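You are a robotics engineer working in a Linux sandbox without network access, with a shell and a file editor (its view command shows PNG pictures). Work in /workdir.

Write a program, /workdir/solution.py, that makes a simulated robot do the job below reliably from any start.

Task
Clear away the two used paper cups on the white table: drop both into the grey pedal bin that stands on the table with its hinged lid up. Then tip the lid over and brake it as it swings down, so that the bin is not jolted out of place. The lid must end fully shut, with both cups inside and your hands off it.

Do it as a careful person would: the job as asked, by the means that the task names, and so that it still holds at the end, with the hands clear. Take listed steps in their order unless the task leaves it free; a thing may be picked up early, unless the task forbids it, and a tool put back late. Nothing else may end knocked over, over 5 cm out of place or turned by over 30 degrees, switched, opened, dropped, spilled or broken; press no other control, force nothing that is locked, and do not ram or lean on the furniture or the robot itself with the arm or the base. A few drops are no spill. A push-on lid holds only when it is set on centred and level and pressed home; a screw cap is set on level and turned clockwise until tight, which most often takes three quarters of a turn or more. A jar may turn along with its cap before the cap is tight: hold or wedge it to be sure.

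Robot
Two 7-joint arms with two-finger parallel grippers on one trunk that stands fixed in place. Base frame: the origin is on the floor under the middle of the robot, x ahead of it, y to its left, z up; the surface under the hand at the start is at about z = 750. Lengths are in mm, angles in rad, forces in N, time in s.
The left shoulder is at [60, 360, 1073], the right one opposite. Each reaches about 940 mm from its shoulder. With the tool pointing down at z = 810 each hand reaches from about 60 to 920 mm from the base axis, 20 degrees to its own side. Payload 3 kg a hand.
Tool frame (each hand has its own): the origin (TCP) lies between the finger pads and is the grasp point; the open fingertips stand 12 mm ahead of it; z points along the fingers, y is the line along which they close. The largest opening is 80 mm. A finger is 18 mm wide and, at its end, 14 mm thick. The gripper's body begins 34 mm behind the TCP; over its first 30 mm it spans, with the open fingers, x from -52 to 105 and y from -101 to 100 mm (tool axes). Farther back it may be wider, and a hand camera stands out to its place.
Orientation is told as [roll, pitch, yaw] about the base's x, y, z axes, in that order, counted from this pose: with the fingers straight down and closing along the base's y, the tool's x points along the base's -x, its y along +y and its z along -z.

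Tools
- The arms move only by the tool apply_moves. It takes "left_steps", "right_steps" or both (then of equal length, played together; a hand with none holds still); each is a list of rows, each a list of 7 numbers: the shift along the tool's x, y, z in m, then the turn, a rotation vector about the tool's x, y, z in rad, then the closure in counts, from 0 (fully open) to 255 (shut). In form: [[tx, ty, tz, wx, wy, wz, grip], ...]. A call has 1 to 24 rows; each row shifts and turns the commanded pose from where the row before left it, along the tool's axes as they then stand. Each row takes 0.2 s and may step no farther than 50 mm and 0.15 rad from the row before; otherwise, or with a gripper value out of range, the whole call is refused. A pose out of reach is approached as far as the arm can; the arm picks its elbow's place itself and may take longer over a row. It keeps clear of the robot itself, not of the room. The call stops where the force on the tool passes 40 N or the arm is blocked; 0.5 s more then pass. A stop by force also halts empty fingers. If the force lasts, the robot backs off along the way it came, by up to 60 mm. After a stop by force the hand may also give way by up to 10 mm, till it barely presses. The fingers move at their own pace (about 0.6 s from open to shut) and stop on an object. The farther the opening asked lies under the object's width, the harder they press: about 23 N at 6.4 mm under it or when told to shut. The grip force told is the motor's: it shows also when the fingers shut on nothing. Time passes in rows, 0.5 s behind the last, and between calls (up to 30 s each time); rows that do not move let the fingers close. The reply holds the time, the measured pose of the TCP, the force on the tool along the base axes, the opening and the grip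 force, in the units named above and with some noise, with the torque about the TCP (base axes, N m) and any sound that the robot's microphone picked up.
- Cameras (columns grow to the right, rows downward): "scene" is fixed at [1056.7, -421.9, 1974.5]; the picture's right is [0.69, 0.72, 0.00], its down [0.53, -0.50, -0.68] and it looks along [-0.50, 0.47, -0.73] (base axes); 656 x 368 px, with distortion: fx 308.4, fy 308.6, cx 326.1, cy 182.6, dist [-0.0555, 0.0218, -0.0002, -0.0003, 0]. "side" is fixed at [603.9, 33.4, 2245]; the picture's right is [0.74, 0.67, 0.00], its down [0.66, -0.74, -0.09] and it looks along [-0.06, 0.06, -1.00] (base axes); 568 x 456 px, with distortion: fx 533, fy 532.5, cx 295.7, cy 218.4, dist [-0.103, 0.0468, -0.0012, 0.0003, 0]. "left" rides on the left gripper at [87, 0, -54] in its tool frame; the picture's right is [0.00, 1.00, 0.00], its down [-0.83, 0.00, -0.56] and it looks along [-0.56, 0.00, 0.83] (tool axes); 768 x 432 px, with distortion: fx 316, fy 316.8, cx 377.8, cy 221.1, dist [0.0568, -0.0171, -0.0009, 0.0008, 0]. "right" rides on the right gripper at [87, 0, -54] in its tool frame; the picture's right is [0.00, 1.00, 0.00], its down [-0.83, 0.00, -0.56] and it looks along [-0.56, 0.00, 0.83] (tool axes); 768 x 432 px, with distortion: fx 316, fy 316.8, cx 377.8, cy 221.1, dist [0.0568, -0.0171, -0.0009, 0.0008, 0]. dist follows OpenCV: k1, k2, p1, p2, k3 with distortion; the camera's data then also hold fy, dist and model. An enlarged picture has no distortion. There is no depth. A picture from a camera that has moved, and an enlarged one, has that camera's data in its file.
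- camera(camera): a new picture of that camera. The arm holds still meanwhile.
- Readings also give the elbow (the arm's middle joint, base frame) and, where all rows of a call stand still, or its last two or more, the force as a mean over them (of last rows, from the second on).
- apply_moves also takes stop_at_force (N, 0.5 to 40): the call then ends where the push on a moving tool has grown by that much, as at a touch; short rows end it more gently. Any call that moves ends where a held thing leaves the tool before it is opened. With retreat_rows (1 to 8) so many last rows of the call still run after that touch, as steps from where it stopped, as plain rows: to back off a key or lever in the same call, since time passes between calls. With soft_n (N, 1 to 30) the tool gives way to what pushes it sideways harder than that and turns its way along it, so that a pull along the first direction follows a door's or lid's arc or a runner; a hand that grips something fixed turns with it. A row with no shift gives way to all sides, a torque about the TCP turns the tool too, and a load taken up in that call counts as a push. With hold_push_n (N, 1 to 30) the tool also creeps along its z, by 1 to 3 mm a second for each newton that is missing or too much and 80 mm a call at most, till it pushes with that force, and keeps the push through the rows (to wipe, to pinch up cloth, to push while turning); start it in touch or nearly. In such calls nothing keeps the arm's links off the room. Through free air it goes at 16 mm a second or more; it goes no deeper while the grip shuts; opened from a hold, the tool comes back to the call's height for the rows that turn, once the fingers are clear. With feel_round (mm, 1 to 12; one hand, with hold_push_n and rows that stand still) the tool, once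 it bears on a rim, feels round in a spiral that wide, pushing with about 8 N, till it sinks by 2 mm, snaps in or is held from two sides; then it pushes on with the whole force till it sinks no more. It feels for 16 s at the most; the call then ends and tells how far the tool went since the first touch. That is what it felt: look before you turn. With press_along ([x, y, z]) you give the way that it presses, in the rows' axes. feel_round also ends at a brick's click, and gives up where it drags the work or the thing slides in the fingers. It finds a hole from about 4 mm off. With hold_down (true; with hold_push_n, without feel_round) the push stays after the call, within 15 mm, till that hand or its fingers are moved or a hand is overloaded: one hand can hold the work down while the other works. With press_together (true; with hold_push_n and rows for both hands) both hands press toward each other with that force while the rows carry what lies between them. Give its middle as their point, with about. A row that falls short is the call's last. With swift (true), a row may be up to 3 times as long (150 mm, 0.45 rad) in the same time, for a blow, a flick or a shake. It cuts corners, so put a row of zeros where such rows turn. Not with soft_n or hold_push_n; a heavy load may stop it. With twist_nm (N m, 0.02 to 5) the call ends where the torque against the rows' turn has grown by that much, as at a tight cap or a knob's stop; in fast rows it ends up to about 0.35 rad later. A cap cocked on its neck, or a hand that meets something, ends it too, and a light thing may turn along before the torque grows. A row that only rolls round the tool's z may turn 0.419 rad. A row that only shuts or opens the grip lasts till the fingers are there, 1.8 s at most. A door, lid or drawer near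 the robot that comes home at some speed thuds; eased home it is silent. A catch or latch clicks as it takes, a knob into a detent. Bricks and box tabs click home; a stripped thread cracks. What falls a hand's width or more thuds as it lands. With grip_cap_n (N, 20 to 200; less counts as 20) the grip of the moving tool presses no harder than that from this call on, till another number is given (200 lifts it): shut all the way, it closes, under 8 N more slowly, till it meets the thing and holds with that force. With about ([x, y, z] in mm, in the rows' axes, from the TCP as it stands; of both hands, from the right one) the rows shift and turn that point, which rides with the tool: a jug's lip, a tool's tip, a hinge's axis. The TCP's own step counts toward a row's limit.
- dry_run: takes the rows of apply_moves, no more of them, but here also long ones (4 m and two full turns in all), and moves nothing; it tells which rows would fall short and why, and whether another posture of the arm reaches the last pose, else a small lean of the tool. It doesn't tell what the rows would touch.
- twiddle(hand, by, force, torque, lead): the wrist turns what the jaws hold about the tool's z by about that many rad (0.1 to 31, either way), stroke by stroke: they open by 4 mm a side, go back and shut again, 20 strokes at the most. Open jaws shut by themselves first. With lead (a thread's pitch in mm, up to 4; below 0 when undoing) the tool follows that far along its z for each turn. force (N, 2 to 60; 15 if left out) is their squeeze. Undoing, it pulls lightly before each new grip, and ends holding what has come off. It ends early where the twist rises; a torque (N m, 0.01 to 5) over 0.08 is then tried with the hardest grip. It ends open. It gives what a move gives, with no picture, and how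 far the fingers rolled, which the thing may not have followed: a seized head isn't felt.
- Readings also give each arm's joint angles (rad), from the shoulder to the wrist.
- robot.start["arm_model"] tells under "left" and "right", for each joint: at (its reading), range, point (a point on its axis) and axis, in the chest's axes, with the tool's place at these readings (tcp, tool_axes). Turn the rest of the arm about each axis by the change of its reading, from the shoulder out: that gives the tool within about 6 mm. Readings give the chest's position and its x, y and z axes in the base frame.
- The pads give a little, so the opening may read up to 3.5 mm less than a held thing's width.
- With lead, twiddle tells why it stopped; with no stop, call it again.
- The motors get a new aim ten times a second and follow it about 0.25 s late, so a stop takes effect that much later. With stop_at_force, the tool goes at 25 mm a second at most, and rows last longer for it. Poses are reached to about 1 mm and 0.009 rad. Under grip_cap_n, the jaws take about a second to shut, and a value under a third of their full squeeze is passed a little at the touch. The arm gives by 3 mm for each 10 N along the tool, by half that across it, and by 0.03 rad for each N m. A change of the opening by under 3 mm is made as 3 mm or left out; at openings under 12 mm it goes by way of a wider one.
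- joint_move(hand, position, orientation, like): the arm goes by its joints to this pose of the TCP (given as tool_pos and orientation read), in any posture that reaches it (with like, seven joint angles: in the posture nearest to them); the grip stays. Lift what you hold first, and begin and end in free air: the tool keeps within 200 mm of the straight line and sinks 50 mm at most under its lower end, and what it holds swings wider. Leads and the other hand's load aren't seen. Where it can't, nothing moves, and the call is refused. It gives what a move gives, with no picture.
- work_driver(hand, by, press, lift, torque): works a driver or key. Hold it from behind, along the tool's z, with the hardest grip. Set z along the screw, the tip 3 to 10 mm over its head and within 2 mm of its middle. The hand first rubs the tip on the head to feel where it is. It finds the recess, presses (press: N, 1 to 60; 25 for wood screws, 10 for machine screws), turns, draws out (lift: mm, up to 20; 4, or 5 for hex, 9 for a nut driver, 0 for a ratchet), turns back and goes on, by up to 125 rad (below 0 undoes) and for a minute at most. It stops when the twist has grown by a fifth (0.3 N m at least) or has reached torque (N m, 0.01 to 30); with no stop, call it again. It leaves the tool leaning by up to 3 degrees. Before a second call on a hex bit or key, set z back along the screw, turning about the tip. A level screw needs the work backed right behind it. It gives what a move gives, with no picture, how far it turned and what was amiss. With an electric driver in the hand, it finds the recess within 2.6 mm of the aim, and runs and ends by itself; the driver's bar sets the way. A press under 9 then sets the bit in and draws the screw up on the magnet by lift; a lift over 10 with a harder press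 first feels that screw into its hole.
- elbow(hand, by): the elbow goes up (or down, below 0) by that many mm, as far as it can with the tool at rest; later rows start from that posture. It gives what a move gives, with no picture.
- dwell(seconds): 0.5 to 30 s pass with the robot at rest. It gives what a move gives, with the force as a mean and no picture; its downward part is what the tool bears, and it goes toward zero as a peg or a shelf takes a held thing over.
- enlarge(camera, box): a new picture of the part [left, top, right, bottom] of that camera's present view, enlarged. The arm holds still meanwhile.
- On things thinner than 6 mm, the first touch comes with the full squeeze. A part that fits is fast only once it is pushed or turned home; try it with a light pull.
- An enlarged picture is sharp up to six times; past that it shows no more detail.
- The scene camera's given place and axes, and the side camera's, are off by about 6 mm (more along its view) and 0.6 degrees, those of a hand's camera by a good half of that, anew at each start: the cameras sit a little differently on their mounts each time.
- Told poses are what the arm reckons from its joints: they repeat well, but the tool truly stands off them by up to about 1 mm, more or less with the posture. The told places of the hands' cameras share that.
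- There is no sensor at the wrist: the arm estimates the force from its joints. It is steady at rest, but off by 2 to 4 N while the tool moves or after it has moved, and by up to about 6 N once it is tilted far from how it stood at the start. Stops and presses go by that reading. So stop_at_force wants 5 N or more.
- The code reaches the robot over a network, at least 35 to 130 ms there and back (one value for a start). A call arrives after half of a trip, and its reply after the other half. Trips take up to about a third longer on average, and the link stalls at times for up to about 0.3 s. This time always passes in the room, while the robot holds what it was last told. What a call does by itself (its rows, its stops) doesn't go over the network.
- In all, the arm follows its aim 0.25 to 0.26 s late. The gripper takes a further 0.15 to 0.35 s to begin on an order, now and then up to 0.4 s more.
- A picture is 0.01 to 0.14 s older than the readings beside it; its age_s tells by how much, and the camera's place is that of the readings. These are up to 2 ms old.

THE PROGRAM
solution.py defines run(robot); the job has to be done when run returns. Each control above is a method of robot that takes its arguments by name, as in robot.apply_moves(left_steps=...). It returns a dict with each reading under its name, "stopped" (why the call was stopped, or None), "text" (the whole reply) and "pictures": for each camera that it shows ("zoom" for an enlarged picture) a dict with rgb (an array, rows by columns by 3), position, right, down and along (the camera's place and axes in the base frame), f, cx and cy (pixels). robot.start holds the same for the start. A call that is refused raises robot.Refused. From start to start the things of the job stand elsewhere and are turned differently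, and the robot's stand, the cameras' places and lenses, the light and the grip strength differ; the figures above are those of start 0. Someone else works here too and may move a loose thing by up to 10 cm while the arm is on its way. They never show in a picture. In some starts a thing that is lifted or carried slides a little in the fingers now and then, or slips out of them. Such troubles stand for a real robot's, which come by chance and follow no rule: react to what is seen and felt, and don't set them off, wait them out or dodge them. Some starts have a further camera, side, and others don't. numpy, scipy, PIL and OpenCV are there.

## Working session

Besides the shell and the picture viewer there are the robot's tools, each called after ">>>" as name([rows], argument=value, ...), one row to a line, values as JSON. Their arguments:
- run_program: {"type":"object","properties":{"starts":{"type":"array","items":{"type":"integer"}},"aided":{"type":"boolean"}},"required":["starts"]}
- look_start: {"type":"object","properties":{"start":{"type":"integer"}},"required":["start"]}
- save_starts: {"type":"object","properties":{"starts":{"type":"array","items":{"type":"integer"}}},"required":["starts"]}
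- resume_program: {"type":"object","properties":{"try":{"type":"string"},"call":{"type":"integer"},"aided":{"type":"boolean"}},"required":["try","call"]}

Start 0 reads:
clock: 0.0
left_tool_pos: [300.1, 151.0, 1521.1]
left_orientation: [0.0, 0.0, 0.0]
left_wrist_force: [0.0, 0.0, 0.0]
left_moment: [0.0, 0.0, 0.0]
left_finger_gap: 80.0
left_grip_force: 0.0
left_joint angles: [0.508, -0.211, 0.143, 0.997, 0.042, 2.353, 0.677]
left_elbow: [65.9, 342.9, 1399.1]
right_tool_pos: [319.3, -104.3, 1521.1]
right_orientation: [0.0, 0.0, 0.0]
right_wrist_force: [0.0, 0.0, 0.0]
right_moment: [0.0, 0.0, 0.0]
right_finger_gap: 80.0
right_grip_force: 0.1
right_joint angles: [0.712, -0.028, 0.061, 0.78, 0.003, 2.389, 0.777]
right_elbow: [111.9, -307.9, 1390.9]
chest position: [-0.0, 0.1, 1073.1]
chest axes: [[1.0, -0.0002, 0.0], [0.0002, 1.0, 0.0], [0.0, 0.0, 1.0]]
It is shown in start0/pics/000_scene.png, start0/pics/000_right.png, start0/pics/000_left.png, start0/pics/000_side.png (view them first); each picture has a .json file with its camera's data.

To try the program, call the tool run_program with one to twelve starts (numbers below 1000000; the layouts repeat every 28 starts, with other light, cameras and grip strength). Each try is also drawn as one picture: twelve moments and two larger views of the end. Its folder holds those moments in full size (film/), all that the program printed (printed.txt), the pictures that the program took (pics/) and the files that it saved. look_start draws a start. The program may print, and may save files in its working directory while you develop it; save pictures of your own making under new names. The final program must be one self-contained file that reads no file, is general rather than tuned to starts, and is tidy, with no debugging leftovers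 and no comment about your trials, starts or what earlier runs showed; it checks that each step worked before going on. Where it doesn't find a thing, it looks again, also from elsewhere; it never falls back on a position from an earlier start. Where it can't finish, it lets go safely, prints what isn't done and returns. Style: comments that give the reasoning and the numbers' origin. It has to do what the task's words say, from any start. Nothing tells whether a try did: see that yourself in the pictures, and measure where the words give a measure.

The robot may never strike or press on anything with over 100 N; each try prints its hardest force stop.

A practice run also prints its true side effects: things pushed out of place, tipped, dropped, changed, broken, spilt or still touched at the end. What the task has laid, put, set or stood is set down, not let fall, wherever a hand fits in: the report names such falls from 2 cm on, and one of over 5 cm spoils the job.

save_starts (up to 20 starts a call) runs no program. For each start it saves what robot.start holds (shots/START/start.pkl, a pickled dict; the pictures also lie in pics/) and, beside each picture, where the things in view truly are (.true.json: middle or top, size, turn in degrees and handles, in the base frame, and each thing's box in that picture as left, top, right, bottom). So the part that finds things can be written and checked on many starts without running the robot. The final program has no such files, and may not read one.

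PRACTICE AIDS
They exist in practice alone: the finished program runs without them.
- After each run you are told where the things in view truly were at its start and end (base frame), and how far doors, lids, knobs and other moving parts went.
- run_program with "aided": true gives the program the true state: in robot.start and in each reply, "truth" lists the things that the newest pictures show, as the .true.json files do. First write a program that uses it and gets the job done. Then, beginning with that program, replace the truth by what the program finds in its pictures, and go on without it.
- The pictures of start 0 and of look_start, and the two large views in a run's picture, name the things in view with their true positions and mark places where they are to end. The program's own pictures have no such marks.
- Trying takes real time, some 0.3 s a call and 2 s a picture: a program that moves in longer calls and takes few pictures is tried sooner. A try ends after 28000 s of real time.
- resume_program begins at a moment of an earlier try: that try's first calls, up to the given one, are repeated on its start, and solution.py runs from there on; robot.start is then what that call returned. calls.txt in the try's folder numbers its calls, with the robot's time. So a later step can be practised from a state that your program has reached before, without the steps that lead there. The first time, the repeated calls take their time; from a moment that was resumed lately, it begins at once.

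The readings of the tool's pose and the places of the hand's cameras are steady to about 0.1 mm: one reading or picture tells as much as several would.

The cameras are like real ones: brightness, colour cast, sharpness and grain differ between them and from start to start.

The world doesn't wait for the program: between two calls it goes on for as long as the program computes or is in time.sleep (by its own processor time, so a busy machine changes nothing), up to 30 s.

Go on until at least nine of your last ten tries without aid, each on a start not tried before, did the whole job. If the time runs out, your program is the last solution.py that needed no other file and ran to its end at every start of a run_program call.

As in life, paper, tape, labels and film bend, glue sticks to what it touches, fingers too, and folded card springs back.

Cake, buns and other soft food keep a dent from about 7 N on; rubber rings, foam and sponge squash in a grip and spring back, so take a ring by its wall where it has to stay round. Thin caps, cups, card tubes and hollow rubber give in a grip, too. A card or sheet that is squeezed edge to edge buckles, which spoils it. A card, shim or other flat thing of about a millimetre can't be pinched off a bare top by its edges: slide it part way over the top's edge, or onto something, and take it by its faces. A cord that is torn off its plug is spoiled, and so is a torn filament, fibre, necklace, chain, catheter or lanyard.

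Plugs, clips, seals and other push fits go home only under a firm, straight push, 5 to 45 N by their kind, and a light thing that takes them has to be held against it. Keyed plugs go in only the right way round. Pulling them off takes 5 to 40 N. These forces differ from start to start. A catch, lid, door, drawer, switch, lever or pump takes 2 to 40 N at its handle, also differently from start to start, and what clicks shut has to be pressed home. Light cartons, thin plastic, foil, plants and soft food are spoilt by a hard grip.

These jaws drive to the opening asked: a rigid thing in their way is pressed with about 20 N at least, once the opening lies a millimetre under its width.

```bash
cd /workdir; ls -laR . | head -50; cat start0/pics/*.json; nproc; free -g; python3 -c "import cv2, numpy, scipy; print(cv2.__version__, numpy.__version__, scipy.__version__)"; pip list 2>/dev/null | head -60
```

```text
.:
total 16
drwxr-xr-x  4 agent agent 4096 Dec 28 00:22 .
drwxr-xr-x 22 root  root  4096 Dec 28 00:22 ..
drwxr-xr-x  2 agent agent 4096 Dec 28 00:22 pics
drwxr-xr-x  3 agent agent 4096 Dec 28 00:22 start0

./pics:
total 8
drwxr-xr-x 2 agent agent 4096 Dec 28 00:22 .
drwxr-xr-x 4 agent agent 4096 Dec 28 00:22 ..

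./start0:
total 12
drwxr-xr-x 3 agent agent 4096 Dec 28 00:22 .
drwxr-xr-x 4 agent agent 4096 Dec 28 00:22 ..
drwxr-xr-x 2 agent agent 4096 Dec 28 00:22 pics

./start0/pics:
total 1692
drwxr-xr-x 2 agent agent   4096 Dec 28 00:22 .
drwxr-xr-x 3 agent agent   4096 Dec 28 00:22 ..
-rw-r--r-- 1 agent agent    272 Jan  1  1970 000_left.json
-rw-r--r-- 1 agent agent 489274 Jan  1  1970 000_left.png
-rw-r--r-- 1 agent agent    274 Jan  1  1970 000_right.json
-rw-r--r-- 1 agent agent 501154 Jan  1  1970 000_right.png
-rw-r--r-- 1 agent agent    277 Jan  1  1970 000_scene.json
-rw-r--r-- 1 agent agent 311497 Jan  1  1970 000_scene.png
-rw-r--r-- 1 agent agent    270 Jan  1  1970 000_side.json
-rw-r--r-- 1 agent agent 395776 Jan  1  1970 000_side.png
{"position": [214.0, 151.3, 1573.9], "right": [0.0013, 1.0, 0.0001], "down": [0.8276, -0.0012, 0.5614], "along": [0.5614, -0.0007, -0.8276], "f": 316.0, "cx": 377.8, "cy": 221.1, "fy": 316.8, "dist": [0.0568, -0.0171, -0.0009, 0.0008, 0], "model": "radial", "age_s": 0.02}{"position": [232.7, -104.6, 1575.1], "right": [0.0018, 1.0, 0.0008], "down": [0.8277, -0.0019, 0.5611], "along": [0.5611, -0.0003, -0.8277], "f": 316.0, "cx": 377.8, "cy": 221.1, "fy": 316.8, "dist": [0.0568, -0.0171, -0.0009, 0.0008, 0], "model": "radial", "age_s": 0.055}{"position": [1056.7, -421.9, 1974.5], "right": [0.6894, 0.7244, 0.0], "down": [0.5278, -0.5023, -0.6849], "along": [-0.4961, 0.4722, -0.7286], "f": 308.4, "cx": 326.1, "cy": 182.6, "fy": 308.6, "dist": [-0.0555, 0.0218, -0.0002, -0.0003, 0], "model": "radial", "age_s": 0.046}{"position": [603.9, 33.4, 2245.0], "right": [0.7449, 0.6672, 0.0], "down": [0.6647, -0.7421, -0.087], "along": [-0.058, 0.0648, -0.9962], "f": 533.0, "cx": 295.7, "cy": 218.4, "fy": 532.5, "dist": [-0.103, 0.0468, -0.0012, 0.0003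, 0], "model": "radial", "age_s": 0.034}2
               total        used        free      shared  buff/cache   available
Mem:               3           0           3           0           0           3
Swap:              0           0           0
4.12.0 2.3.5 1.16.1
```

View /workdir/start0/pics/000_scene.png

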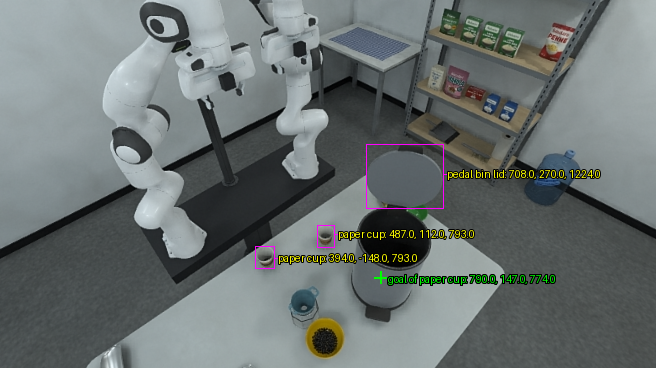

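View /workdir/start0/pics/000_right.png

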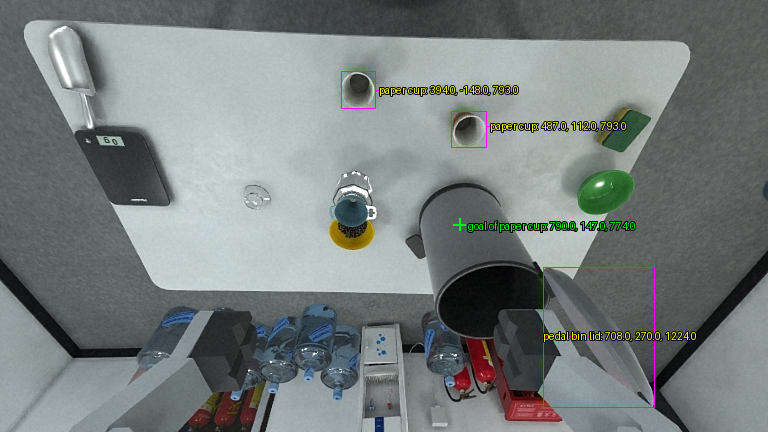

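View /workdir/start0/pics/000_left.png

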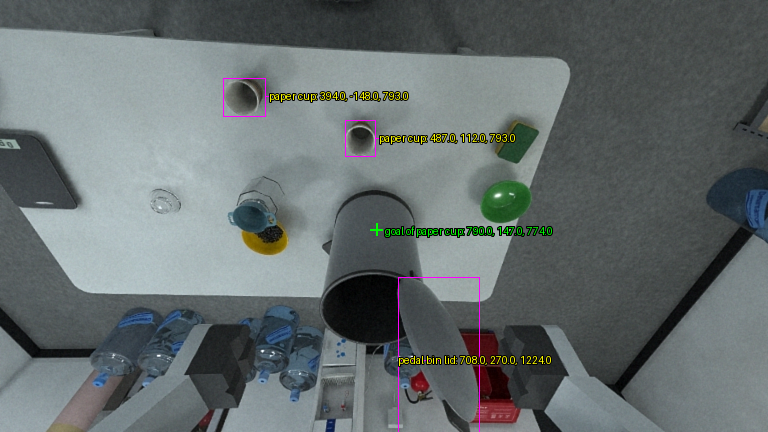

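View /workdir/start0/pics/000_side.png

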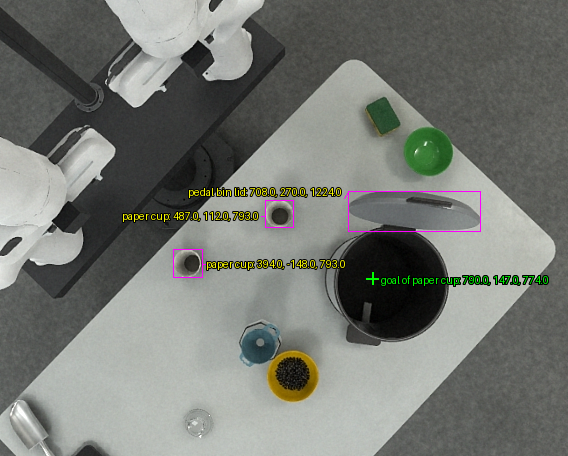

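>>> save_starts(starts=[0,1,2,3,4,5,6,7,8,9,10,11,12,13,14,15,16,17,18,19])

```text
shots/0: start.pkl, pics/000_scene.true.json, pics/000_right.true.json, pics/000_left.true.json, pics/000_side.true.json
shots/1: start.pkl, pics/000_scene.true.json, pics/000_right.true.json, pics/000_left.true.json, pics/000_side.true.json
shots/2: start.pkl, pics/000_scene.true.json, pics/000_right.true.json, pics/000_left.true.json, pics/000_side.true.json
shots/3: start.pkl, pics/000_scene.true.json, pics/000_right.true.json, pics/000_left.true.json, pics/000_side.true.json
shots/4: start.pkl, pics/000_scene.true.json, pics/000_right.true.json, pics/000_left.true.json, pics/000_side.true.json
shots/5: start.pkl, pics/000_scene.true.json, pics/000_right.true.json, pics/000_left.true.json, pics/000_side.true.json
shots/6: start.pkl, pics/000_scene.true.json, pics/000_right.true.json, pics/000_left.true.json, pics/000_side.true.json
shots/7: start.pkl, pics/000_scene.true.json, pics/000_right.true.json, pics/000_left.true.json, pics/000_side.true.json
shots/8: start.pkl, pics/000_scene.true.json, pics/000_right.true.json, pics/000_left.true.json, pics/000_side.true.json
shots/9: start.pkl, pics/000_scene.true.json, pics/000_right.true.json, pics/000_left.true.json, pics/000_side.true.json
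shots/10: start.pkl, pics/000_scene.true.json, pics/000_right.true.json, pics/000_left.true.json, pics/000_side.true.json
shots/11: start.pkl, pics/000_scene.true.json, pics/000_right.true.json, pics/000_left.true.json, pics/000_side.true.json
shots/12: start.pkl, pics/000_scene.true.json, pics/000_right.true.json, pics/000_left.true.json, pics/000_side.true.json
shots/13: start.pkl, pics/000_scene.true.json, pics/000_right.true.json, pics/000_left.true.json, pics/000_side.true.json
shots/14: start.pkl, pics/000_scene.true.json, pics/000_right.true.json, pics/000_left.true.json, pics/000_side.true.json
shots/15: start.pkl, pics/000_scene.true.json, pics/000_right.true.json, pics/000_left.true.json, pics/000_side.true.json
shots/16: start.pkl, pics/000_scene.true.json, pics/000_right.true.json, pics/000_left.true.json, pics/000_side.true.json
shots/17: start.pkl, pics/000_scene.true.json, pics/000_right.true.json, pics/000_left.true.json, pics/000_side.true.json
shots/18: start.pkl, pics/000_scene.true.json, pics/000_right.true.json, pics/000_left.true.json, pics/000_side.true.json
shots/19: start.pkl, pics/000_scene.true.json, pics/000_right.true.json, pics/000_left.true.json, pics/000_side.true.json
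```

```bash
cd /workdir; ls shots/0 shots/0/pics; cat shots/0/pics/000_scene.true.json; echo; cat shots/0/pics/000_right.true.json; python3 -c "
import pickle
s=pickle.load(open('shots/0/start.pkl','rb'))
for k,v in s.items():
    if k=='pictures':
        for c,p in v.items(): print(c,{a:(b if a!='rgb' else b.shape) for a,b in p.items()})
    else: print(k,repr(v))
"
```

```text
shots/0:
pics
start.pkl

shots/0/pics:
000_left.json
000_left.png
000_left.true.json
000_right.json
000_right.png
000_right.true.json
000_scene.json
000_scene.png
000_scene.true.json
000_side.json
000_side.png
000_side.true.json
{"time_s": 0.0, "things": [{"name": "paper cup", "centre": [394.0, -148.0, 793.0], "size": [74.0, 72.0, 85.0], "yaw": -152.0, "tilt": 0, "foot_top_z": [750.0, 835.0], "box": [255, 246, 274, 268]}, {"name": "bin", "top": [790.0, 147.0, 774.0], "size": [176.0, 176.0], "yaw": 34.0}, {"name": "paper cup", "centre": [487.0, 112.0, 793.0], "size": [74.0, 72.0, 85.0], "yaw": 24.0, "tilt": 0, "foot_top_z": [750.0, 835.0], "box": [317, 225, 334, 247]}, {"name": "pedal bin lid", "centre": [708.0, 270.0, 1224.0], "handles": [[709.0, 267.0, 1360.0]], "moves": "turns", "axis": [-0.83, -0.56, 0.0], "pivot": [720.0, 251.0, 1099.0], "now": 94.0, "shut_open": [0.0, 94.0], "box": [366, 144, 443, 208]}]}
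{"time_s": 0.0, "things": [{"name": "paper cup", "centre": [394.0, -148.0, 793.0], "size": [74.0, 72.0, 85.0], "yaw": -152.0, "tilt": 0, "foot_top_z": [750.0, 835.0], "box": [341, 71, 375, 108]}, {"name": "bin", "top": [790.0, 147.0, 774.0], "size": [176.0, 176.0], "yaw": 34.0}, {"name": "paper cup", "centre": [487.0, 112.0, 793.0], "size": [74.0, 72.0, 85.0], "yaw": 24.0, "tilt": 0, "foot_top_z": [750.0, 835.0], "box": [451, 111, 486, 147]}, {"name": "pedal bin lid", "centre": [708.0, 270.0, 1224.0], "handles": [[709.0, 267.0, 1360.0]], "moves": "turns", "axis": [-0.83, -0.56, 0.0], "pivot": [720.0, 251.0, 1099.0], "now": 94.0, "shut_open": [0.0, 94.0], "box": [543, 267, 654, 407]}]}stopped None
text 'clock: 0.0\nleft_tool_pos: [300.1, 151.0, 1521.1]\nleft_orientation: [0.0, 0.0, 0.0]\nleft_wrist_force: [0.0, 0.0, 0.0]\nleft_moment: [0.0, 0.0, 0.0]\nleft_finger_gap: 80.0\nleft_grip_force: 0.0\nleft_joint angles: [0.508, -0.211, 0.143, 0.997, 0.042, 2.353, 0.677]\nleft_elbow: [65.9, 342.9, 1399.1]\nright_tool_pos: [319.3, -104.3, 1521.1]\nright_orientation: [0.0, 0.0, 0.0]\nright_wrist_force: [0.0, 0.0, 0.0]\nright_moment: [0.0, 0.0, 0.0]\nright_finger_gap: 80.0\nright_grip_force: 0.1\nright_joint angles: [0.712, -0.028, 0.061, 0.78, 0.003, 2.389, 0.777]\nright_elbow: [111.9, -307.9, 1390.9]\nchest position: [-0.0, 0.1, 1073.1]\nchest axes: [[1.0, -0.0002, 0.0], [0.0002, 1.0, 0.0], [0.0, 0.0, 1.0]]'
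clock 0.0
left_tool_pos [300.1, 151.0, 1521.1]
left_orientation [0.0, 0.0, 0.0]
left_wrist_force [0.0, 0.0, 0.0]
left_moment [0.0, 0.0, 0.0]
left_finger_gap 80.0
left_grip_force 0.0
left_joint angles [0.508, -0.211, 0.143, 0.997, 0.042, 2.353, 0.677]
left_elbow [65.9, 342.9, 1399.1]
right_tool_pos [319.3, -104.3, 1521.1]
right_orientation [0.0, 0.0, 0.0]
right_wrist_force [0.0, 0.0, 0.0]
right_moment [0.0, 0.0, 0.0]
right_finger_gap 80.0
right_grip_force 0.1
right_joint angles [0.712, -0.028, 0.061, 0.78, 0.003, 2.389, 0.777]
right_elbow [111.9, -307.9, 1390.9]
chest position [-0.0, 0.1, 1073.1]
chest axes [[1.0, -0.0002, 0.0], [0.0002, 1.0, 0.0], [0.0, 0.0, 1.0]]
scene {'position': array([1056.7, -421.9, 1974.5]), 'right': array([0.6894, 0.7244, 0.    ]), 'down': array([ 0.5278, -0.5023, -0.6849]), 'along': array([-0.4961,  0.4722, -0.7286]), 'f': 308.4, 'cx': 326.1, 'cy': 182.6, 'fy': 308.6, 'dist': array([-0.0555,  0.0218, -0.0002, -0.0003,  0.    ]), 'model': 'radial', 'age_s': 0.046, 'rgb': (368, 656, 3)}
right {'position': array([ 232.7, -104.6, 1575.1]), 'right': array([1.8e-03, 1.0e+00, 8.0e-04]), 'down': array([ 0.8277, -0.0019,  0.5611]), 'along': array([ 5.611e-01, -3.000e-04, -8.277e-01]), 'f': 316.0, 'cx': 377.8, 'cy': 221.1, 'fy': 316.8, 'dist': array([ 0.0568, -0.0171, -0.0009,  0.0008,  0.    ]), 'model': 'radial', 'age_s': 0.055, 'rgb': (432, 768, 3)}
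left {'position': array([ 214. ,  151.3, 1573.9]), 'right': array([1.3e-03, 1.0e+00, 1.0e-04]), 'down': array([ 0.8276, -0.0012,  0.5614]), 'along': array([ 5.614e-01, -7.000e-04, -8.276e-01]), 'f': 316.0, 'cx': 377.8, 'cy': 221.1, 'fy': 316.8, 'dist': array([ 0.0568, -0.0171, -0.0009,  0.0008,  0.    ]), 'model': 'radial', 'age_s': 0.02, 'rgb': (432, 768, 3)}
side {'position': array([ 603.9,   33.4, 2245. ]), 'right': array([0.7449, 0.6672, 0.    ]), 'down': array([ 0.6647, -0.7421, -0.087 ]), 'along': array([-0.058 ,  0.0648, -0.9962]), 'f': 533.0, 'cx': 295.7, 'cy': 218.4, 'fy': 532.5, 'dist': array([-0.103 ,  0.0468, -0.0012,  0.0003,  0.    ]), 'model': 'radial', 'age_s': 0.034, 'rgb': (456, 568, 3)}
arm_model {'left': {'at': [0.50789, -0.21066, 0.14242, 0.99676, 0.04171, 2.35305, 0.67649], 'range': [[-2.86234, 2.86234], [-1.72788, 1.72788], [-2.86234, 2.86234], [0.10472, 3.03687], [-2.86234, 2.86234], [-0.57596, 3.12414], [-3.64774, 2.07694]], 'point': [[60.0, 360.0, 0.0], [60.0, 360.0, 0.0], [2.3, 392.1, 309.0], [66.4, 343.1, 326.1], [231.3, 206.2, 655.2], [231.3, 206.2, 655.2], [299.9, 151.1, 548.2]], 'axis': [[0.0, 0.0, -1.0], [0.4863, 0.8738, 0.0], [0.1827, -0.1017, -0.9779], [0.6026, 0.7975, 0.0297], [-0.5531, 0.4442, -0.7048], [0.626, 0.7798, 0.0001], [-0.0001, -0.0001, 1.0]], 'slides': [False, False, False, False, False, False, False], 'tcp': [299.9, 151.1, 448.2], 'tool_axes': [[-1.0, 0.0001, -0.0001], [0.0001, 1.0, 0.0001], [0.0001, 0.0001, -1.0]]}, 'right': {'at': [0.71244, -0.02723, 0.06178, 0.77946, 0.00314, 2.38918, 0.77702], 'range': [[-2.86234, 2.86234], [-1.72788, 1.72788], [-2.86234, 2.86234], [0.10472, 3.03687], [-2.86234, 2.86234], [-0.57596, 3.12414], [-3.64774, 2.07694]], 'point': [[60.0, -360.0, 0.0], [60.0, -360.0, 0.0], [53.5, -365.6, 315.9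], [112.4, -308.0, 318.1], [256.6, -166.2, 654.9], [256.6, -166.2, 654.9], [319.3, -104.5, 547.9]], 'axis': [[0.0, 0.0, 1.0], [-0.6537, 0.7568, 0.0], [-0.0206, -0.0178, 0.9996], [-0.6991, 0.715, -0.0017], [0.4877, 0.4786, 0.7301], [-0.7008, 0.7134, 0.0005], [-0.0002, 0.0005, -1.0]], 'slides': [False, False, False, False, False, False, False], 'tcp': [319.3, -104.5, 447.9], 'tool_axes': [[-1.0, 0.0006, 0.0002], [0.0006, 1.0, 0.0005], [-0.0002, 0.0005, -1.0]]}}
```

>>> save_starts(starts=[20,21,22,23,24,25,26,27,28,29,30,31,32,33,34,35,36,37,38,39])

```text
shots/20: start.pkl, pics/000_scene.true.json, pics/000_right.true.json, pics/000_left.true.json, pics/000_side.true.json
shots/21: start.pkl, pics/000_scene.true.json, pics/000_right.true.json, pics/000_left.true.json, pics/000_side.true.json
shots/22: start.pkl, pics/000_scene.true.json, pics/000_right.true.json, pics/000_left.true.json, pics/000_side.true.json
shots/23: start.pkl, pics/000_scene.true.json, pics/000_right.true.json, pics/000_left.true.json, pics/000_side.true.json
shots/24: start.pkl, pics/000_scene.true.json, pics/000_right.true.json, pics/000_left.true.json, pics/000_side.true.json
shots/25: start.pkl, pics/000_scene.true.json, pics/000_right.true.json, pics/000_left.true.json, pics/000_side.true.json
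shots/26: start.pkl, pics/000_scene.true.json, pics/000_right.true.json, pics/000_left.true.json, pics/000_side.true.json
shots/27: start.pkl, pics/000_scene.true.json, pics/000_right.true.json, pics/000_left.true.json, pics/000_side.true.json
shots/28: start.pkl, pics/000_scene.true.json, pics/000_right.true.json, pics/000_left.true.json, pics/000_side.true.json
shots/29: start.pkl, pics/000_scene.true.json, pics/000_right.true.json, pics/000_left.true.json, pics/000_side.true.json
shots/30: start.pkl, pics/000_scene.true.json, pics/000_right.true.json, pics/000_left.true.json, pics/000_side.true.json
shots/31: start.pkl, pics/000_scene.true.json, pics/000_right.true.json, pics/000_left.true.json, pics/000_side.true.json
shots/32: start.pkl, pics/000_scene.true.json, pics/000_right.true.json, pics/000_left.true.json, pics/000_side.true.json
shots/33: start.pkl, pics/000_scene.true.json, pics/000_right.true.json, pics/000_left.true.json, pics/000_side.true.json
shots/34: start.pkl, pics/000_scene.true.json, pics/000_right.true.json, pics/000_left.true.json, pics/000_side.true.json
shots/35: start.pkl, pics/000_scene.true.json, pics/000_right.true.json, pics/000_left.true.json, pics/000_side.true.json
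shots/36: start.pkl, pics/000_scene.true.json, pics/000_right.true.json, pics/000_left.true.json, pics/000_side.true.json
shots/37: start.pkl, pics/000_scene.true.json, pics/000_right.true.json, pics/000_left.true.json, pics/000_side.true.json
shots/38: start.pkl, pics/000_scene.true.json, pics/000_right.true.json, pics/000_left.true.json, pics/000_side.true.json
shots/39: start.pkl, pics/000_scene.true.json, pics/000_right.true.json, pics/000_left.true.json, pics/000_side.true.json
```

```bash
cd /workdir; mkdir -p dev; cat > dev/common.py <<'E'
import pickle, json, glob, os, numpy as np, cv2
def load(n):
    s=pickle.load(open(f'/workdir/shots/{n}/start.pkl','rb'))
    T={}
    cups=[];b=None;lid=None
    for f in sorted(glob.glob(f'/workdir/shots/{n}/pics/*.true.json')):
        for t in json.load(open(f))['things']:
            if t['name']=='paper cup':
                if not any(c['centre']==t['centre'] for c in cups): cups.append(t)
            elif t['name']=='bin': b=t
            elif 'lid' in t['name']: lid=t
            else: print('other',t)
    return s,dict(cups=cups,bin=b,lid=lid)
E
cd dev; python3 -c "
from common import *
for n in range(40):
    s,t=load(n)
    l=t['lid']
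    print(n,list(s['pictures'].keys())[3:],[ (c['centre'],c['size']) for c in t['cups']],'BIN',t['bin']['top'],t['bin']['size'],t['bin']['yaw'])
    print('     lid',l['centre'],l['handles'],l['axis'],l['pivot'],l['now'],l['shut_open'], 'L',s['left_tool_pos'],'R',s['right_tool_pos'],s['chest position'])
"
```

```text
0 ['side'] [([394.0, -148.0, 793.0], [74.0, 72.0, 85.0]), ([487.0, 112.0, 793.0], [74.0, 72.0, 85.0])] BIN [790.0, 147.0, 774.0] [176.0, 176.0] 34.0
     lid [708.0, 270.0, 1224.0] [[709.0, 267.0, 1360.0]] [-0.83, -0.56, 0.0] [720.0, 251.0, 1099.0] 94.0 [0.0, 94.0] L [300.1, 151.0, 1521.1] R [319.3, -104.3, 1521.1] [-0.0, 0.1, 1073.1]
1 ['side'] [([273.0, -124.0, 793.0], [74.0, 72.0, 85.0]), ([364.0, 200.0, 793.0], [74.0, 72.0, 85.0])] BIN [605.0, -164.0, 774.0] [176.0, 176.0] -87.0
     lid [753.0, -156.0, 1224.0] [[750.0, -156.0, 1360.0]] [-0.05, 1.0, 0.0] [730.0, -157.0, 1099.0] 94.0 [0.0, 94.0] L [326.3, 77.9, 1520.0] R [261.1, -211.5, 1543.4] [0.1, -0.0, 1072.9]
2 ['side'] [([395.0, -226.0, 793.0], [74.0, 72.0, 85.0]), ([357.0, 191.0, 793.0], [74.0, 72.0, 85.0])] BIN [624.0, -6.0, 774.0] [176.0, 176.0] 171.0
     lid [600.0, -152.0, 1224.0] [[600.0, -149.0, 1360.0]] [0.99, -0.16, 0.0] [604.0, -129.0, 1099.0] 94.0 [0.0, 94.0] L [573.4, 360.1, 1306.0] R [319.3, -104.7, 1520.9] [0.1, 0.0, 1073.1]
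3 ['side'] [([1359.0, -33.0, 793.0], [74.0, 72.0, 85.0]), ([861.0, -132.0, 793.0], [74.0, 72.0, 85.0])] BIN [668.0, -8.0, 774.0] [176.0, 176.0] -60.0
     lid [795.0, 66.0, 1224.0] [[793.0, 65.0, 1360.0]] [-0.5, 0.86, 0.0] [776.0, 54.0, 1099.0] 94.0 [0.0, 94.0] L [303.0, 144.9, 1520.8] R [314.0, -119.6, 1520.8] [-0.0, 0.2, 1072.9]
4 ['side'] [([307.0, -86.0, 793.0], [74.0, 72.0, 85.0]), ([316.0, 43.0, 793.0], [74.0, 72.0, 85.0])] BIN [716.0, 3.0, 774.0] [176.0, 176.0] -117.0
     lid [848.0, -63.0, 1224.0] [[846.0, -62.0, 1360.0]] [0.45, 0.89, 0.0] [828.0, -53.0, 1099.0] 94.0 [0.0, 94.0] L [307.7, 133.8, 1521.6] R [300.6, -149.2, 1521.1] [-0.1, -0.2, 1072.8]
5 ['side'] [([418.0, -166.0, 793.0], [74.0, 72.0, 85.0]), ([253.0, 253.0, 793.0], [74.0, 72.0, 85.0])] BIN [570.0, 117.0, 774.0] [176.0, 176.0] 8.0
     lid [549.0, 263.0, 1224.0] [[549.0, 261.0, 1360.0]] [-0.99, -0.14, 0.0] [552.0, 241.0, 1099.0] 94.0 [0.0, 94.0] L [293.0, 164.2, 1521.1] R [573.1, -359.4, 1306.1] [0.1, -0.1, 1073.1]
6 ['side'] [([438.0, -117.0, 793.0], [74.0, 72.0, 85.0]), ([324.0, 166.0, 793.0], [74.0, 72.0, 85.0])] BIN [726.0, 57.0, 774.0] [176.0, 176.0] 37.0
     lid [638.0, 176.0, 1224.0] [[639.0, 174.0, 1360.0]] [-0.8, -0.6, 0.0] [651.0, 157.0, 1099.0] 94.0 [0.0, 94.0] L [292.0, 166.8, 1521.3] R [321.2, -97.3, 1520.8] [-0.1, -0.0, 1073.1]
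7 ['side'] [([308.0, -424.0, 793.0], [74.0, 72.0, 85.0]), ([318.0, 198.0, 793.0], [74.0, 72.0, 85.0])] BIN [782.0, -114.0, 774.0] [176.0, 176.0] -120.0
     lid [911.0, -187.0, 1224.0] [[908.0, -186.0, 1360.0]] [0.49, 0.87, 0.0] [891.0, -176.0, 1099.0] 94.0 [0.0, 94.0] L [573.4, 359.2, 1306.5] R [282.4, -182.1, 1520.7] [-0.0, -0.0, 1073.0]
8 ['side'] [([383.0, -436.0, 793.0], [74.0, 72.0, 85.0]), ([287.0, 151.0, 793.0], [74.0, 72.0, 85.0])] BIN [750.0, 2.0, 774.0] [176.0, 176.0] -126.0
     lid [870.0, -85.0, 1224.0] [[868.0, -83.0, 1360.0]] [0.59, 0.81, 0.0] [851.0, -71.0, 1099.0] 94.0 [0.0, 94.0] L [316.6, 111.4, 1521.1] R [299.1, -152.7, 1521.1] [0.0, 0.2, 1072.9]Traceback (most recent call last):
  File "<string>", line 6, in <module>
    print(n,list(s['pictures'].keys())[3:],[ (c['centre'],c['size']) for c in t['cups']],'BIN',t['bin']['top'],t['bin']['size'],t['bin']['yaw'])
                                                                                               ~~~~~~~~^^^^^^^
TypeError: 'NoneType' object is not subscriptable
```

```bash
cd /workdir/dev; python3 -c "
from common import *
for cam in ['scene','right']:
  for k in range(0,28,14):
    ims=[]
    for n in range(k,k+14):
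        s,t=load(n)
        im=cv2.resize(s['pictures'][cam]['rgb'][:,:,::-1],(656,368)).copy()
        cv2.putText(im,str(n),(5,25),0,0.9,(0,255,255),2)
        ims.append(im)
    ims.append(ims[0]*0)
    cv2.imwrite(f'm_{cam}{k}.png',np.vstack([np.hstack(ims[i:i+3]) for i in range(0,15,3)]))
"
```

```text
other {'name': 'funnel', 'centre': [577.0, -270.0, 856.0], 'size': [121.0, 87.0, 72.0], 'yaw': -90.0, 'tilt': 0, 'foot_top_z': [819.0, 892.0], 'box': [161, 170, 216, 205]}
other {'name': 'funnel', 'centre': [577.0, -270.0, 856.0], 'size': [121.0, 87.0, 72.0], 'yaw': -90.0, 'tilt': 0, 'foot_top_z': [819.0, 892.0], 'box': [400, 46, 490, 115]}
other {'name': 'funnel', 'centre': [577.0, -270.0, 856.0], 'size': [121.0, 87.0, 72.0], 'yaw': -90.0, 'tilt': 0, 'foot_top_z': [819.0, 892.0], 'box': [252, 298, 285, 330]}
other {'name': 'funnel', 'centre': [577.0, -270.0, 856.0], 'size': [121.0, 87.0, 72.0], 'yaw': -90.0, 'tilt': 0, 'foot_top_z': [819.0, 892.0], 'box': [282, 460, 298, 464]}
other {'name': 'funnel', 'centre': [577.0, -270.0, 856.0], 'size': [121.0, 87.0, 72.0], 'yaw': -90.0, 'tilt': 0, 'foot_top_z': [819.0, 892.0], 'box': [161, 170, 216, 205]}
other {'name': 'funnel', 'centre': [577.0, -270.0, 856.0], 'size': [121.0, 87.0, 72.0], 'yaw': -90.0, 'tilt': 0, 'foot_top_z': [819.0, 892.0], 'box': [400, 46, 490, 115]}
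other {'name': 'funnel', 'centre': [577.0, -270.0, 856.0], 'size': [121.0, 87.0, 72.0], 'yaw': -90.0, 'tilt': 0, 'foot_top_z': [819.0, 892.0], 'box': [252, 298, 285, 330]}
other {'name': 'funnel', 'centre': [577.0, -270.0, 856.0], 'size': [121.0, 87.0, 72.0], 'yaw': -90.0, 'tilt': 0, 'foot_top_z': [819.0, 892.0], 'box': [282, 460, 298, 464]}
```

```bash
cd /workdir/dev; sed -i "s/else: print('other',t)/else: pass/" common.py; cat ../shots/9/pics/*scene.true.json; echo; python3 -c "
from common import *
for n in range(40):
    s,t=load(n)
    l=t['lid']
    print(n,list(s['pictures'].keys())[3:],[ (c['centre'],c['size'][2],c['tilt']) for c in t['cups']],'BIN',t['bin'] and (t['bin']['top'],t['bin']['size'][0],t['bin']['yaw']), l and (l['pivot'],l['now']), 'L',s['left_tool_pos'],'R',s['right_tool_pos'])
"
```

```text
{"time_s": 0.0, "things": [{"name": "paper cup", "centre": [446.0, -180.0, 793.0], "size": [74.0, 72.0, 85.0], "yaw": 11.0, "tilt": 0, "foot_top_z": [750.0, 835.0], "box": [296, 300, 317, 329]}, {"name": "paper cup", "centre": [452.0, 165.0, 793.0], "size": [74.0, 72.0, 85.0], "yaw": -99.0, "tilt": 0, "foot_top_z": [750.0, 835.0], "box": [290, 236, 308, 260]}, {"name": "pedal bin lid", "centre": [772.0, 104.0, 1224.0], "handles": [[772.0, 101.0, 1360.0]], "moves": "turns", "axis": [-0.98, -0.18, 0.0], "pivot": [776.0, 81.0, 1099.0], "now": 94.0, "shut_open": [0.0, 94.0], "box": [352, 129, 416, 198]}]}
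0 ['side'] [([394.0, -148.0, 793.0], 85.0, 0), ([487.0, 112.0, 793.0], 85.0, 0)] BIN ([790.0, 147.0, 774.0], 176.0, 34.0) ([720.0, 251.0, 1099.0], 94.0) L [300.1, 151.0, 1521.1] R [319.3, -104.3, 1521.1]
1 ['side'] [([273.0, -124.0, 793.0], 85.0, 0), ([364.0, 200.0, 793.0], 85.0, 0)] BIN ([605.0, -164.0, 774.0], 176.0, -87.0) ([730.0, -157.0, 1099.0], 94.0) L [326.3, 77.9, 1520.0] R [261.1, -211.5, 1543.4]
2 ['side'] [([395.0, -226.0, 793.0], 85.0, 0), ([357.0, 191.0, 793.0], 85.0, 0)] BIN ([624.0, -6.0, 774.0], 176.0, 171.0) ([604.0, -129.0, 1099.0], 94.0) L [573.4, 360.1, 1306.0] R [319.3, -104.7, 1520.9]
3 ['side'] [([1359.0, -33.0, 793.0], 85.0, 0), ([861.0, -132.0, 793.0], 85.0, 0)] BIN ([668.0, -8.0, 774.0], 176.0, -60.0) ([776.0, 54.0, 1099.0], 94.0) L [303.0, 144.9, 1520.8] R [314.0, -119.6, 1520.8]
4 ['side'] [([307.0, -86.0, 793.0], 85.0, 0), ([316.0, 43.0, 793.0], 85.0, 0)] BIN ([716.0, 3.0, 774.0], 176.0, -117.0) ([828.0, -53.0, 1099.0], 94.0) L [307.7, 133.8, 1521.6] R [300.6, -149.2, 1521.1]
5 ['side'] [([418.0, -166.0, 793.0], 85.0, 0), ([253.0, 253.0, 793.0], 85.0, 0)] BIN ([570.0, 117.0, 774.0], 176.0, 8.0) ([552.0, 241.0, 1099.0], 94.0) L [293.0, 164.2, 1521.1] R [573.1, -359.4, 1306.1]
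6 ['side'] [([438.0, -117.0, 793.0], 85.0, 0), ([324.0, 166.0, 793.0], 85.0, 0)] BIN ([726.0, 57.0, 774.0], 176.0, 37.0) ([651.0, 157.0, 1099.0], 94.0) L [292.0, 166.8, 1521.3] R [321.2, -97.3, 1520.8]
7 ['side'] [([308.0, -424.0, 793.0], 85.0, 0), ([318.0, 198.0, 793.0], 85.0, 0)] BIN ([782.0, -114.0, 774.0], 176.0, -120.0) ([891.0, -176.0, 1099.0], 94.0) L [573.4, 359.2, 1306.5] R [282.4, -182.1, 1520.7]
8 ['side'] [([383.0, -436.0, 793.0], 85.0, 0), ([287.0, 151.0, 793.0], 85.0, 0)] BIN ([750.0, 2.0, 774.0], 176.0, -126.0) ([851.0, -71.0, 1099.0], 94.0) L [316.6, 111.4, 1521.1] R [299.1, -152.7, 1521.1]
9 ['side'] [([446.0, -180.0, 793.0], 85.0, 0), ([452.0, 165.0, 793.0], 85.0, 0)] BIN None ([776.0, 81.0, 1099.0], 94.0) L [320.6, 99.3, 1521.1] R [296.0, -156.4, 1520.9]
10 ['side'] [([835.0, -152.0, 793.0], 85.0, 0), ([867.0, -580.0, 793.0], 85.0, 0)] BIN ([321.0, -602.0, 774.0], 176.0, -98.0) ([445.0, -619.0, 1099.0], 94.0) L [573.1, 359.7, 1306.2] R [281.6, -298.3, 1521.3]
11 ['side'] [([678.0, -218.0, 793.0], 85.0, 0), ([291.0, 31.0, 793.0], 85.0, 0)] BIN ([545.0, 49.0, 774.0], 176.0, -24.0) ([596.0, 163.0, 1099.0], 94.0) L [316.9, 111.2, 1521.0] R [297.7, -154.9, 1521.2]
12 ['side'] [([431.0, -18.0, 793.0], 85.0, 0), ([360.0, 297.0, 793.0], 85.0, 0)] BIN ([643.0, 348.0, 774.0], 176.0, 68.0) ([527.0, 395.0, 1099.0], 94.0) L [244.8, 329.2, 1520.9] R [573.2, -360.2, 1306.3]
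13 ['side'] [([444.0, -226.0, 793.0], 85.0, 0), ([597.0, -17.0, 793.0], 85.0, 0)] BIN ([861.0, 12.0, 774.0], 176.0, 8.0) ([843.0, 136.0, 1099.0], 94.0) L [323.2, 88.9, 1520.5] R [299.2, -151.7, 1521.3]
14 ['side'] [([518.0, 73.0, 793.0], 85.0, 0), ([350.0, 299.0, 793.0], 85.0, 0)] BIN ([795.0, 129.0, 774.0], 176.0, 0.0) ([796.0, 254.0, 1099.0], 94.0) L [288.4, 172.2, 1521.1] R [573.1, -360.1, 1306.6]
15 ['side'] [([911.0, -233.0, 793.0], 85.0, 0), ([662.0, -59.0, 793.0], 85.0, 0)] BIN None ([767.0, -40.0, 1099.0], 94.0) L [297.2, 155.7, 1521.9] R [301.8, -147.4, 1520.8]
16 ['side'] [([986.0, 339.0, 793.0], 85.0, 0), ([809.0, -292.0, 793.0], 85.0, 0)] BIN ([698.0, -56.0, 774.0], 176.0, -97.0) ([822.0, -71.0, 1099.0], 94.0) L [323.9, 88.4, 1521.1] R [296.2, -158.6, 1521.1]
17 ['side'] [([667.0, -1023.0, 793.0], 85.0, 0), ([504.0, -722.0, 793.0], 85.0, 0)] BIN None ([860.0, -619.0, 1099.0], 94.0) L [573.7, 360.3, 1305.6] R [275.8, -304.9, 1546.9]
18 ['side'] [([415.0, -429.0, 793.0], 85.0, 0), ([293.0, 87.0, 793.0], 85.0, 0)] BIN ([845.0, -25.0, 774.0], 176.0, -167.0) ([873.0, -147.0, 1099.0], 94.0) L [309.2, 130.6, 1521.1] R [295.8, -159.0, 1520.6]
19 ['side'] [([353.0, -211.0, 793.0], 85.0, 0), ([405.0, 175.0, 793.0], 85.0, 0)] BIN ([677.0, -58.0, 774.0], 176.0, 175.0) ([666.0, -183.0, 1099.0], 94.0) L [320.5, 100.3, 1520.9] R [303.7, -143.4, 1521.7]
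20 ['side'] [([411.0, -265.0, 793.0], 85.0, 0), ([301.0, 213.0, 793.0], 85.0, 0)] BIN ([782.0, -76.0, 774.0], 176.0, 145.0) ([710.0, -178.0, 1099.0], 94.0) L [324.6, 89.5, 1520.4] R [283.6, -180.5, 1520.8]
21 ['side'] [([441.0, 193.0, 793.0], 85.0, 0), ([473.0, 509.0, 793.0], 85.0, 0)] BIN ([869.0, 438.0, 774.0], 176.0, 48.0) ([777.0, 522.0, 1099.0], 94.0) L [279.5, 300.5, 1521.2] R [573.3, -360.0, 1306.3]
22 ['side'] [([614.0, -271.0, 793.0], 85.0, 0), ([280.0, 98.0, 793.0], 85.0, 0)] BIN ([736.0, -54.0, 774.0], 176.0, -12.0) ([763.0, 68.0, 1099.0], 94.0) L [314.7, 117.2, 1521.1] R [278.7, -187.9, 1520.9]
23 ['side'] [([489.0, -219.0, 793.0], 85.0, 0), ([290.0, 40.0, 793.0], 85.0, 0)] BIN ([661.0, 35.0, 774.0], 176.0, -179.0) ([663.0, -90.0, 1099.0], 94.0) L [316.3, 113.0, 1520.4] R [312.6, -122.0, 1521.5]
24 ['side'] [([340.0, -199.0, 793.0], 85.0, 0), ([335.0, 378.0, 793.0], 85.0, 0)] BIN ([654.0, 139.0, 774.0], 176.0, 47.0) ([562.0, 224.0, 1099.0], 94.0) L [287.0, 175.3, 1520.7] R [324.6, -86.6, 1520.7]
25 ['side'] [([438.0, -176.0, 793.0], 85.0, 0), ([510.0, 187.0, 793.0], 85.0, 0)] BIN ([725.0, 94.0, 774.0], 176.0, -81.0) ([849.0, 113.0, 1099.0], 94.0) L [307.9, 135.7, 1520.6] R [325.1, -85.7, 1521.0]
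26 ['side'] [([438.0, -5.0, 793.0], 85.0, 0), ([273.0, 201.0, 793.0], 85.0, 0)] BIN ([657.0, -93.0, 774.0], 176.0, -164.0) ([692.0, -213.0, 1099.0], 94.0) L [302.6, 145.2, 1520.7] R [313.2, -123.6, 1521.1]
27 ['side'] [([423.0, -371.0, 793.0], 85.0, 0), ([374.0, -157.0, 793.0], 85.0, 0)] BIN ([710.0, -25.0, 774.0], 176.0, -127.0) ([810.0, -100.0, 1099.0], 94.0) L [323.6, 91.7, 1521.3] R [273.4, -194.1, 1520.5]
28 ['side'] [([394.0, -148.0, 793.0], 85.0, 0), ([487.0, 112.0, 793.0], 85.0, 0)] BIN ([790.0, 147.0, 774.0], 176.0, 34.0) ([720.0, 251.0, 1099.0], 94.0) L [272.6, 195.9, 1521.2] R [319.6, -103.6, 1520.6]
29 ['side'] [([273.0, -124.0, 793.0], 85.0, 0), ([364.0, 200.0, 793.0], 85.0, 0)] BIN ([605.0, -164.0, 774.0], 176.0, -87.0) ([730.0, -157.0, 1099.0], 94.0) L [325.7, 84.8, 1520.5] R [275.6, -191.6, 1521.0]
30 ['side'] [([395.0, -226.0, 793.0], 85.0, 0), ([357.0, 191.0, 793.0], 85.0, 0)] BIN ([624.0, -6.0, 774.0], 176.0, 171.0) ([604.0, -129.0, 1099.0], 94.0) L [312.3, 123.5, 1520.8] R [311.7, -125.2, 1521.0]
31 ['side'] [([1359.0, -33.0, 793.0], 85.0, 0), ([861.0, -132.0, 793.0], 85.0, 0)] BIN ([668.0, -8.0, 774.0], 176.0, -60.0) ([776.0, 54.0, 1099.0], 94.0) L [319.0, 104.6, 1521.0] R [312.2, -124.4, 1521.0]
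32 ['side'] [([307.0, -86.0, 793.0], 85.0, 0), ([316.0, 43.0, 793.0], 85.0, 0)] BIN ([716.0, 3.0, 774.0], 176.0, -117.0) ([828.0, -53.0, 1099.0], 94.0) L [311.3, 125.1, 1521.0] R [316.6, -112.1, 1520.9]
33 ['side'] [([418.0, -166.0, 793.0], 85.0, 0), ([253.0, 253.0, 793.0], 85.0, 0)] BIN None ([552.0, 241.0, 1099.0], 94.0) L [271.5, 198.2, 1520.7] R [573.0, -360.1, 1306.4]
34 ['side'] [([438.0, -117.0, 793.0], 85.0, 0), ([324.0, 166.0, 793.0], 85.0, 0)] BIN ([726.0, 57.0, 774.0], 176.0, 37.0) ([651.0, 157.0, 1099.0], 94.0) L [290.1, 169.7, 1520.8] R [324.4, -87.6, 1520.8]
35 ['side'] [([308.0, -424.0, 793.0], 85.0, 0), ([318.0, 198.0, 793.0], 85.0, 0)] BIN ([782.0, -114.0, 774.0], 176.0, -120.0) ([891.0, -176.0, 1099.0], 94.0) L [321.8, 96.5, 1520.8] R [281.3, -184.3, 1521.0]
36 ['side'] [([383.0, -436.0, 793.0], 85.0, 0), ([287.0, 151.0, 793.0], 85.0, 0)] BIN ([750.0, 2.0, 774.0], 176.0, -126.0) ([851.0, -71.0, 1099.0], 94.0) L [322.5, 92.8, 1521.0] R [303.9, -141.9, 1520.5]
37 ['side'] [([446.0, -180.0, 793.0], 85.0, 0), ([452.0, 165.0, 793.0], 85.0, 0)] BIN ([798.0, -42.0, 774.0], 176.0, 10.0) ([776.0, 81.0, 1099.0], 94.0) L [308.2, 135.5, 1521.1] R [298.4, -153.8, 1521.0]
38 ['side'] [([835.0, -152.0, 793.0], 85.0, 0), ([867.0, -580.0, 793.0], 85.0, 0)] BIN ([321.0, -602.0, 774.0], 176.0, -98.0) ([445.0, -619.0, 1099.0], 94.0) L [573.2, 360.1, 1306.0] R [185.3, -280.5, 1521.2]
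39 ['side'] [([678.0, -218.0, 793.0], 85.0, 0), ([291.0, 31.0, 793.0], 85.0, 0)] BIN ([545.0, 49.0, 774.0], 176.0, -24.0) ([596.0, 163.0, 1099.0], 94.0) L [307.0, 136.0, 1521.5] R [303.2, -144.6, 1521.1]
```

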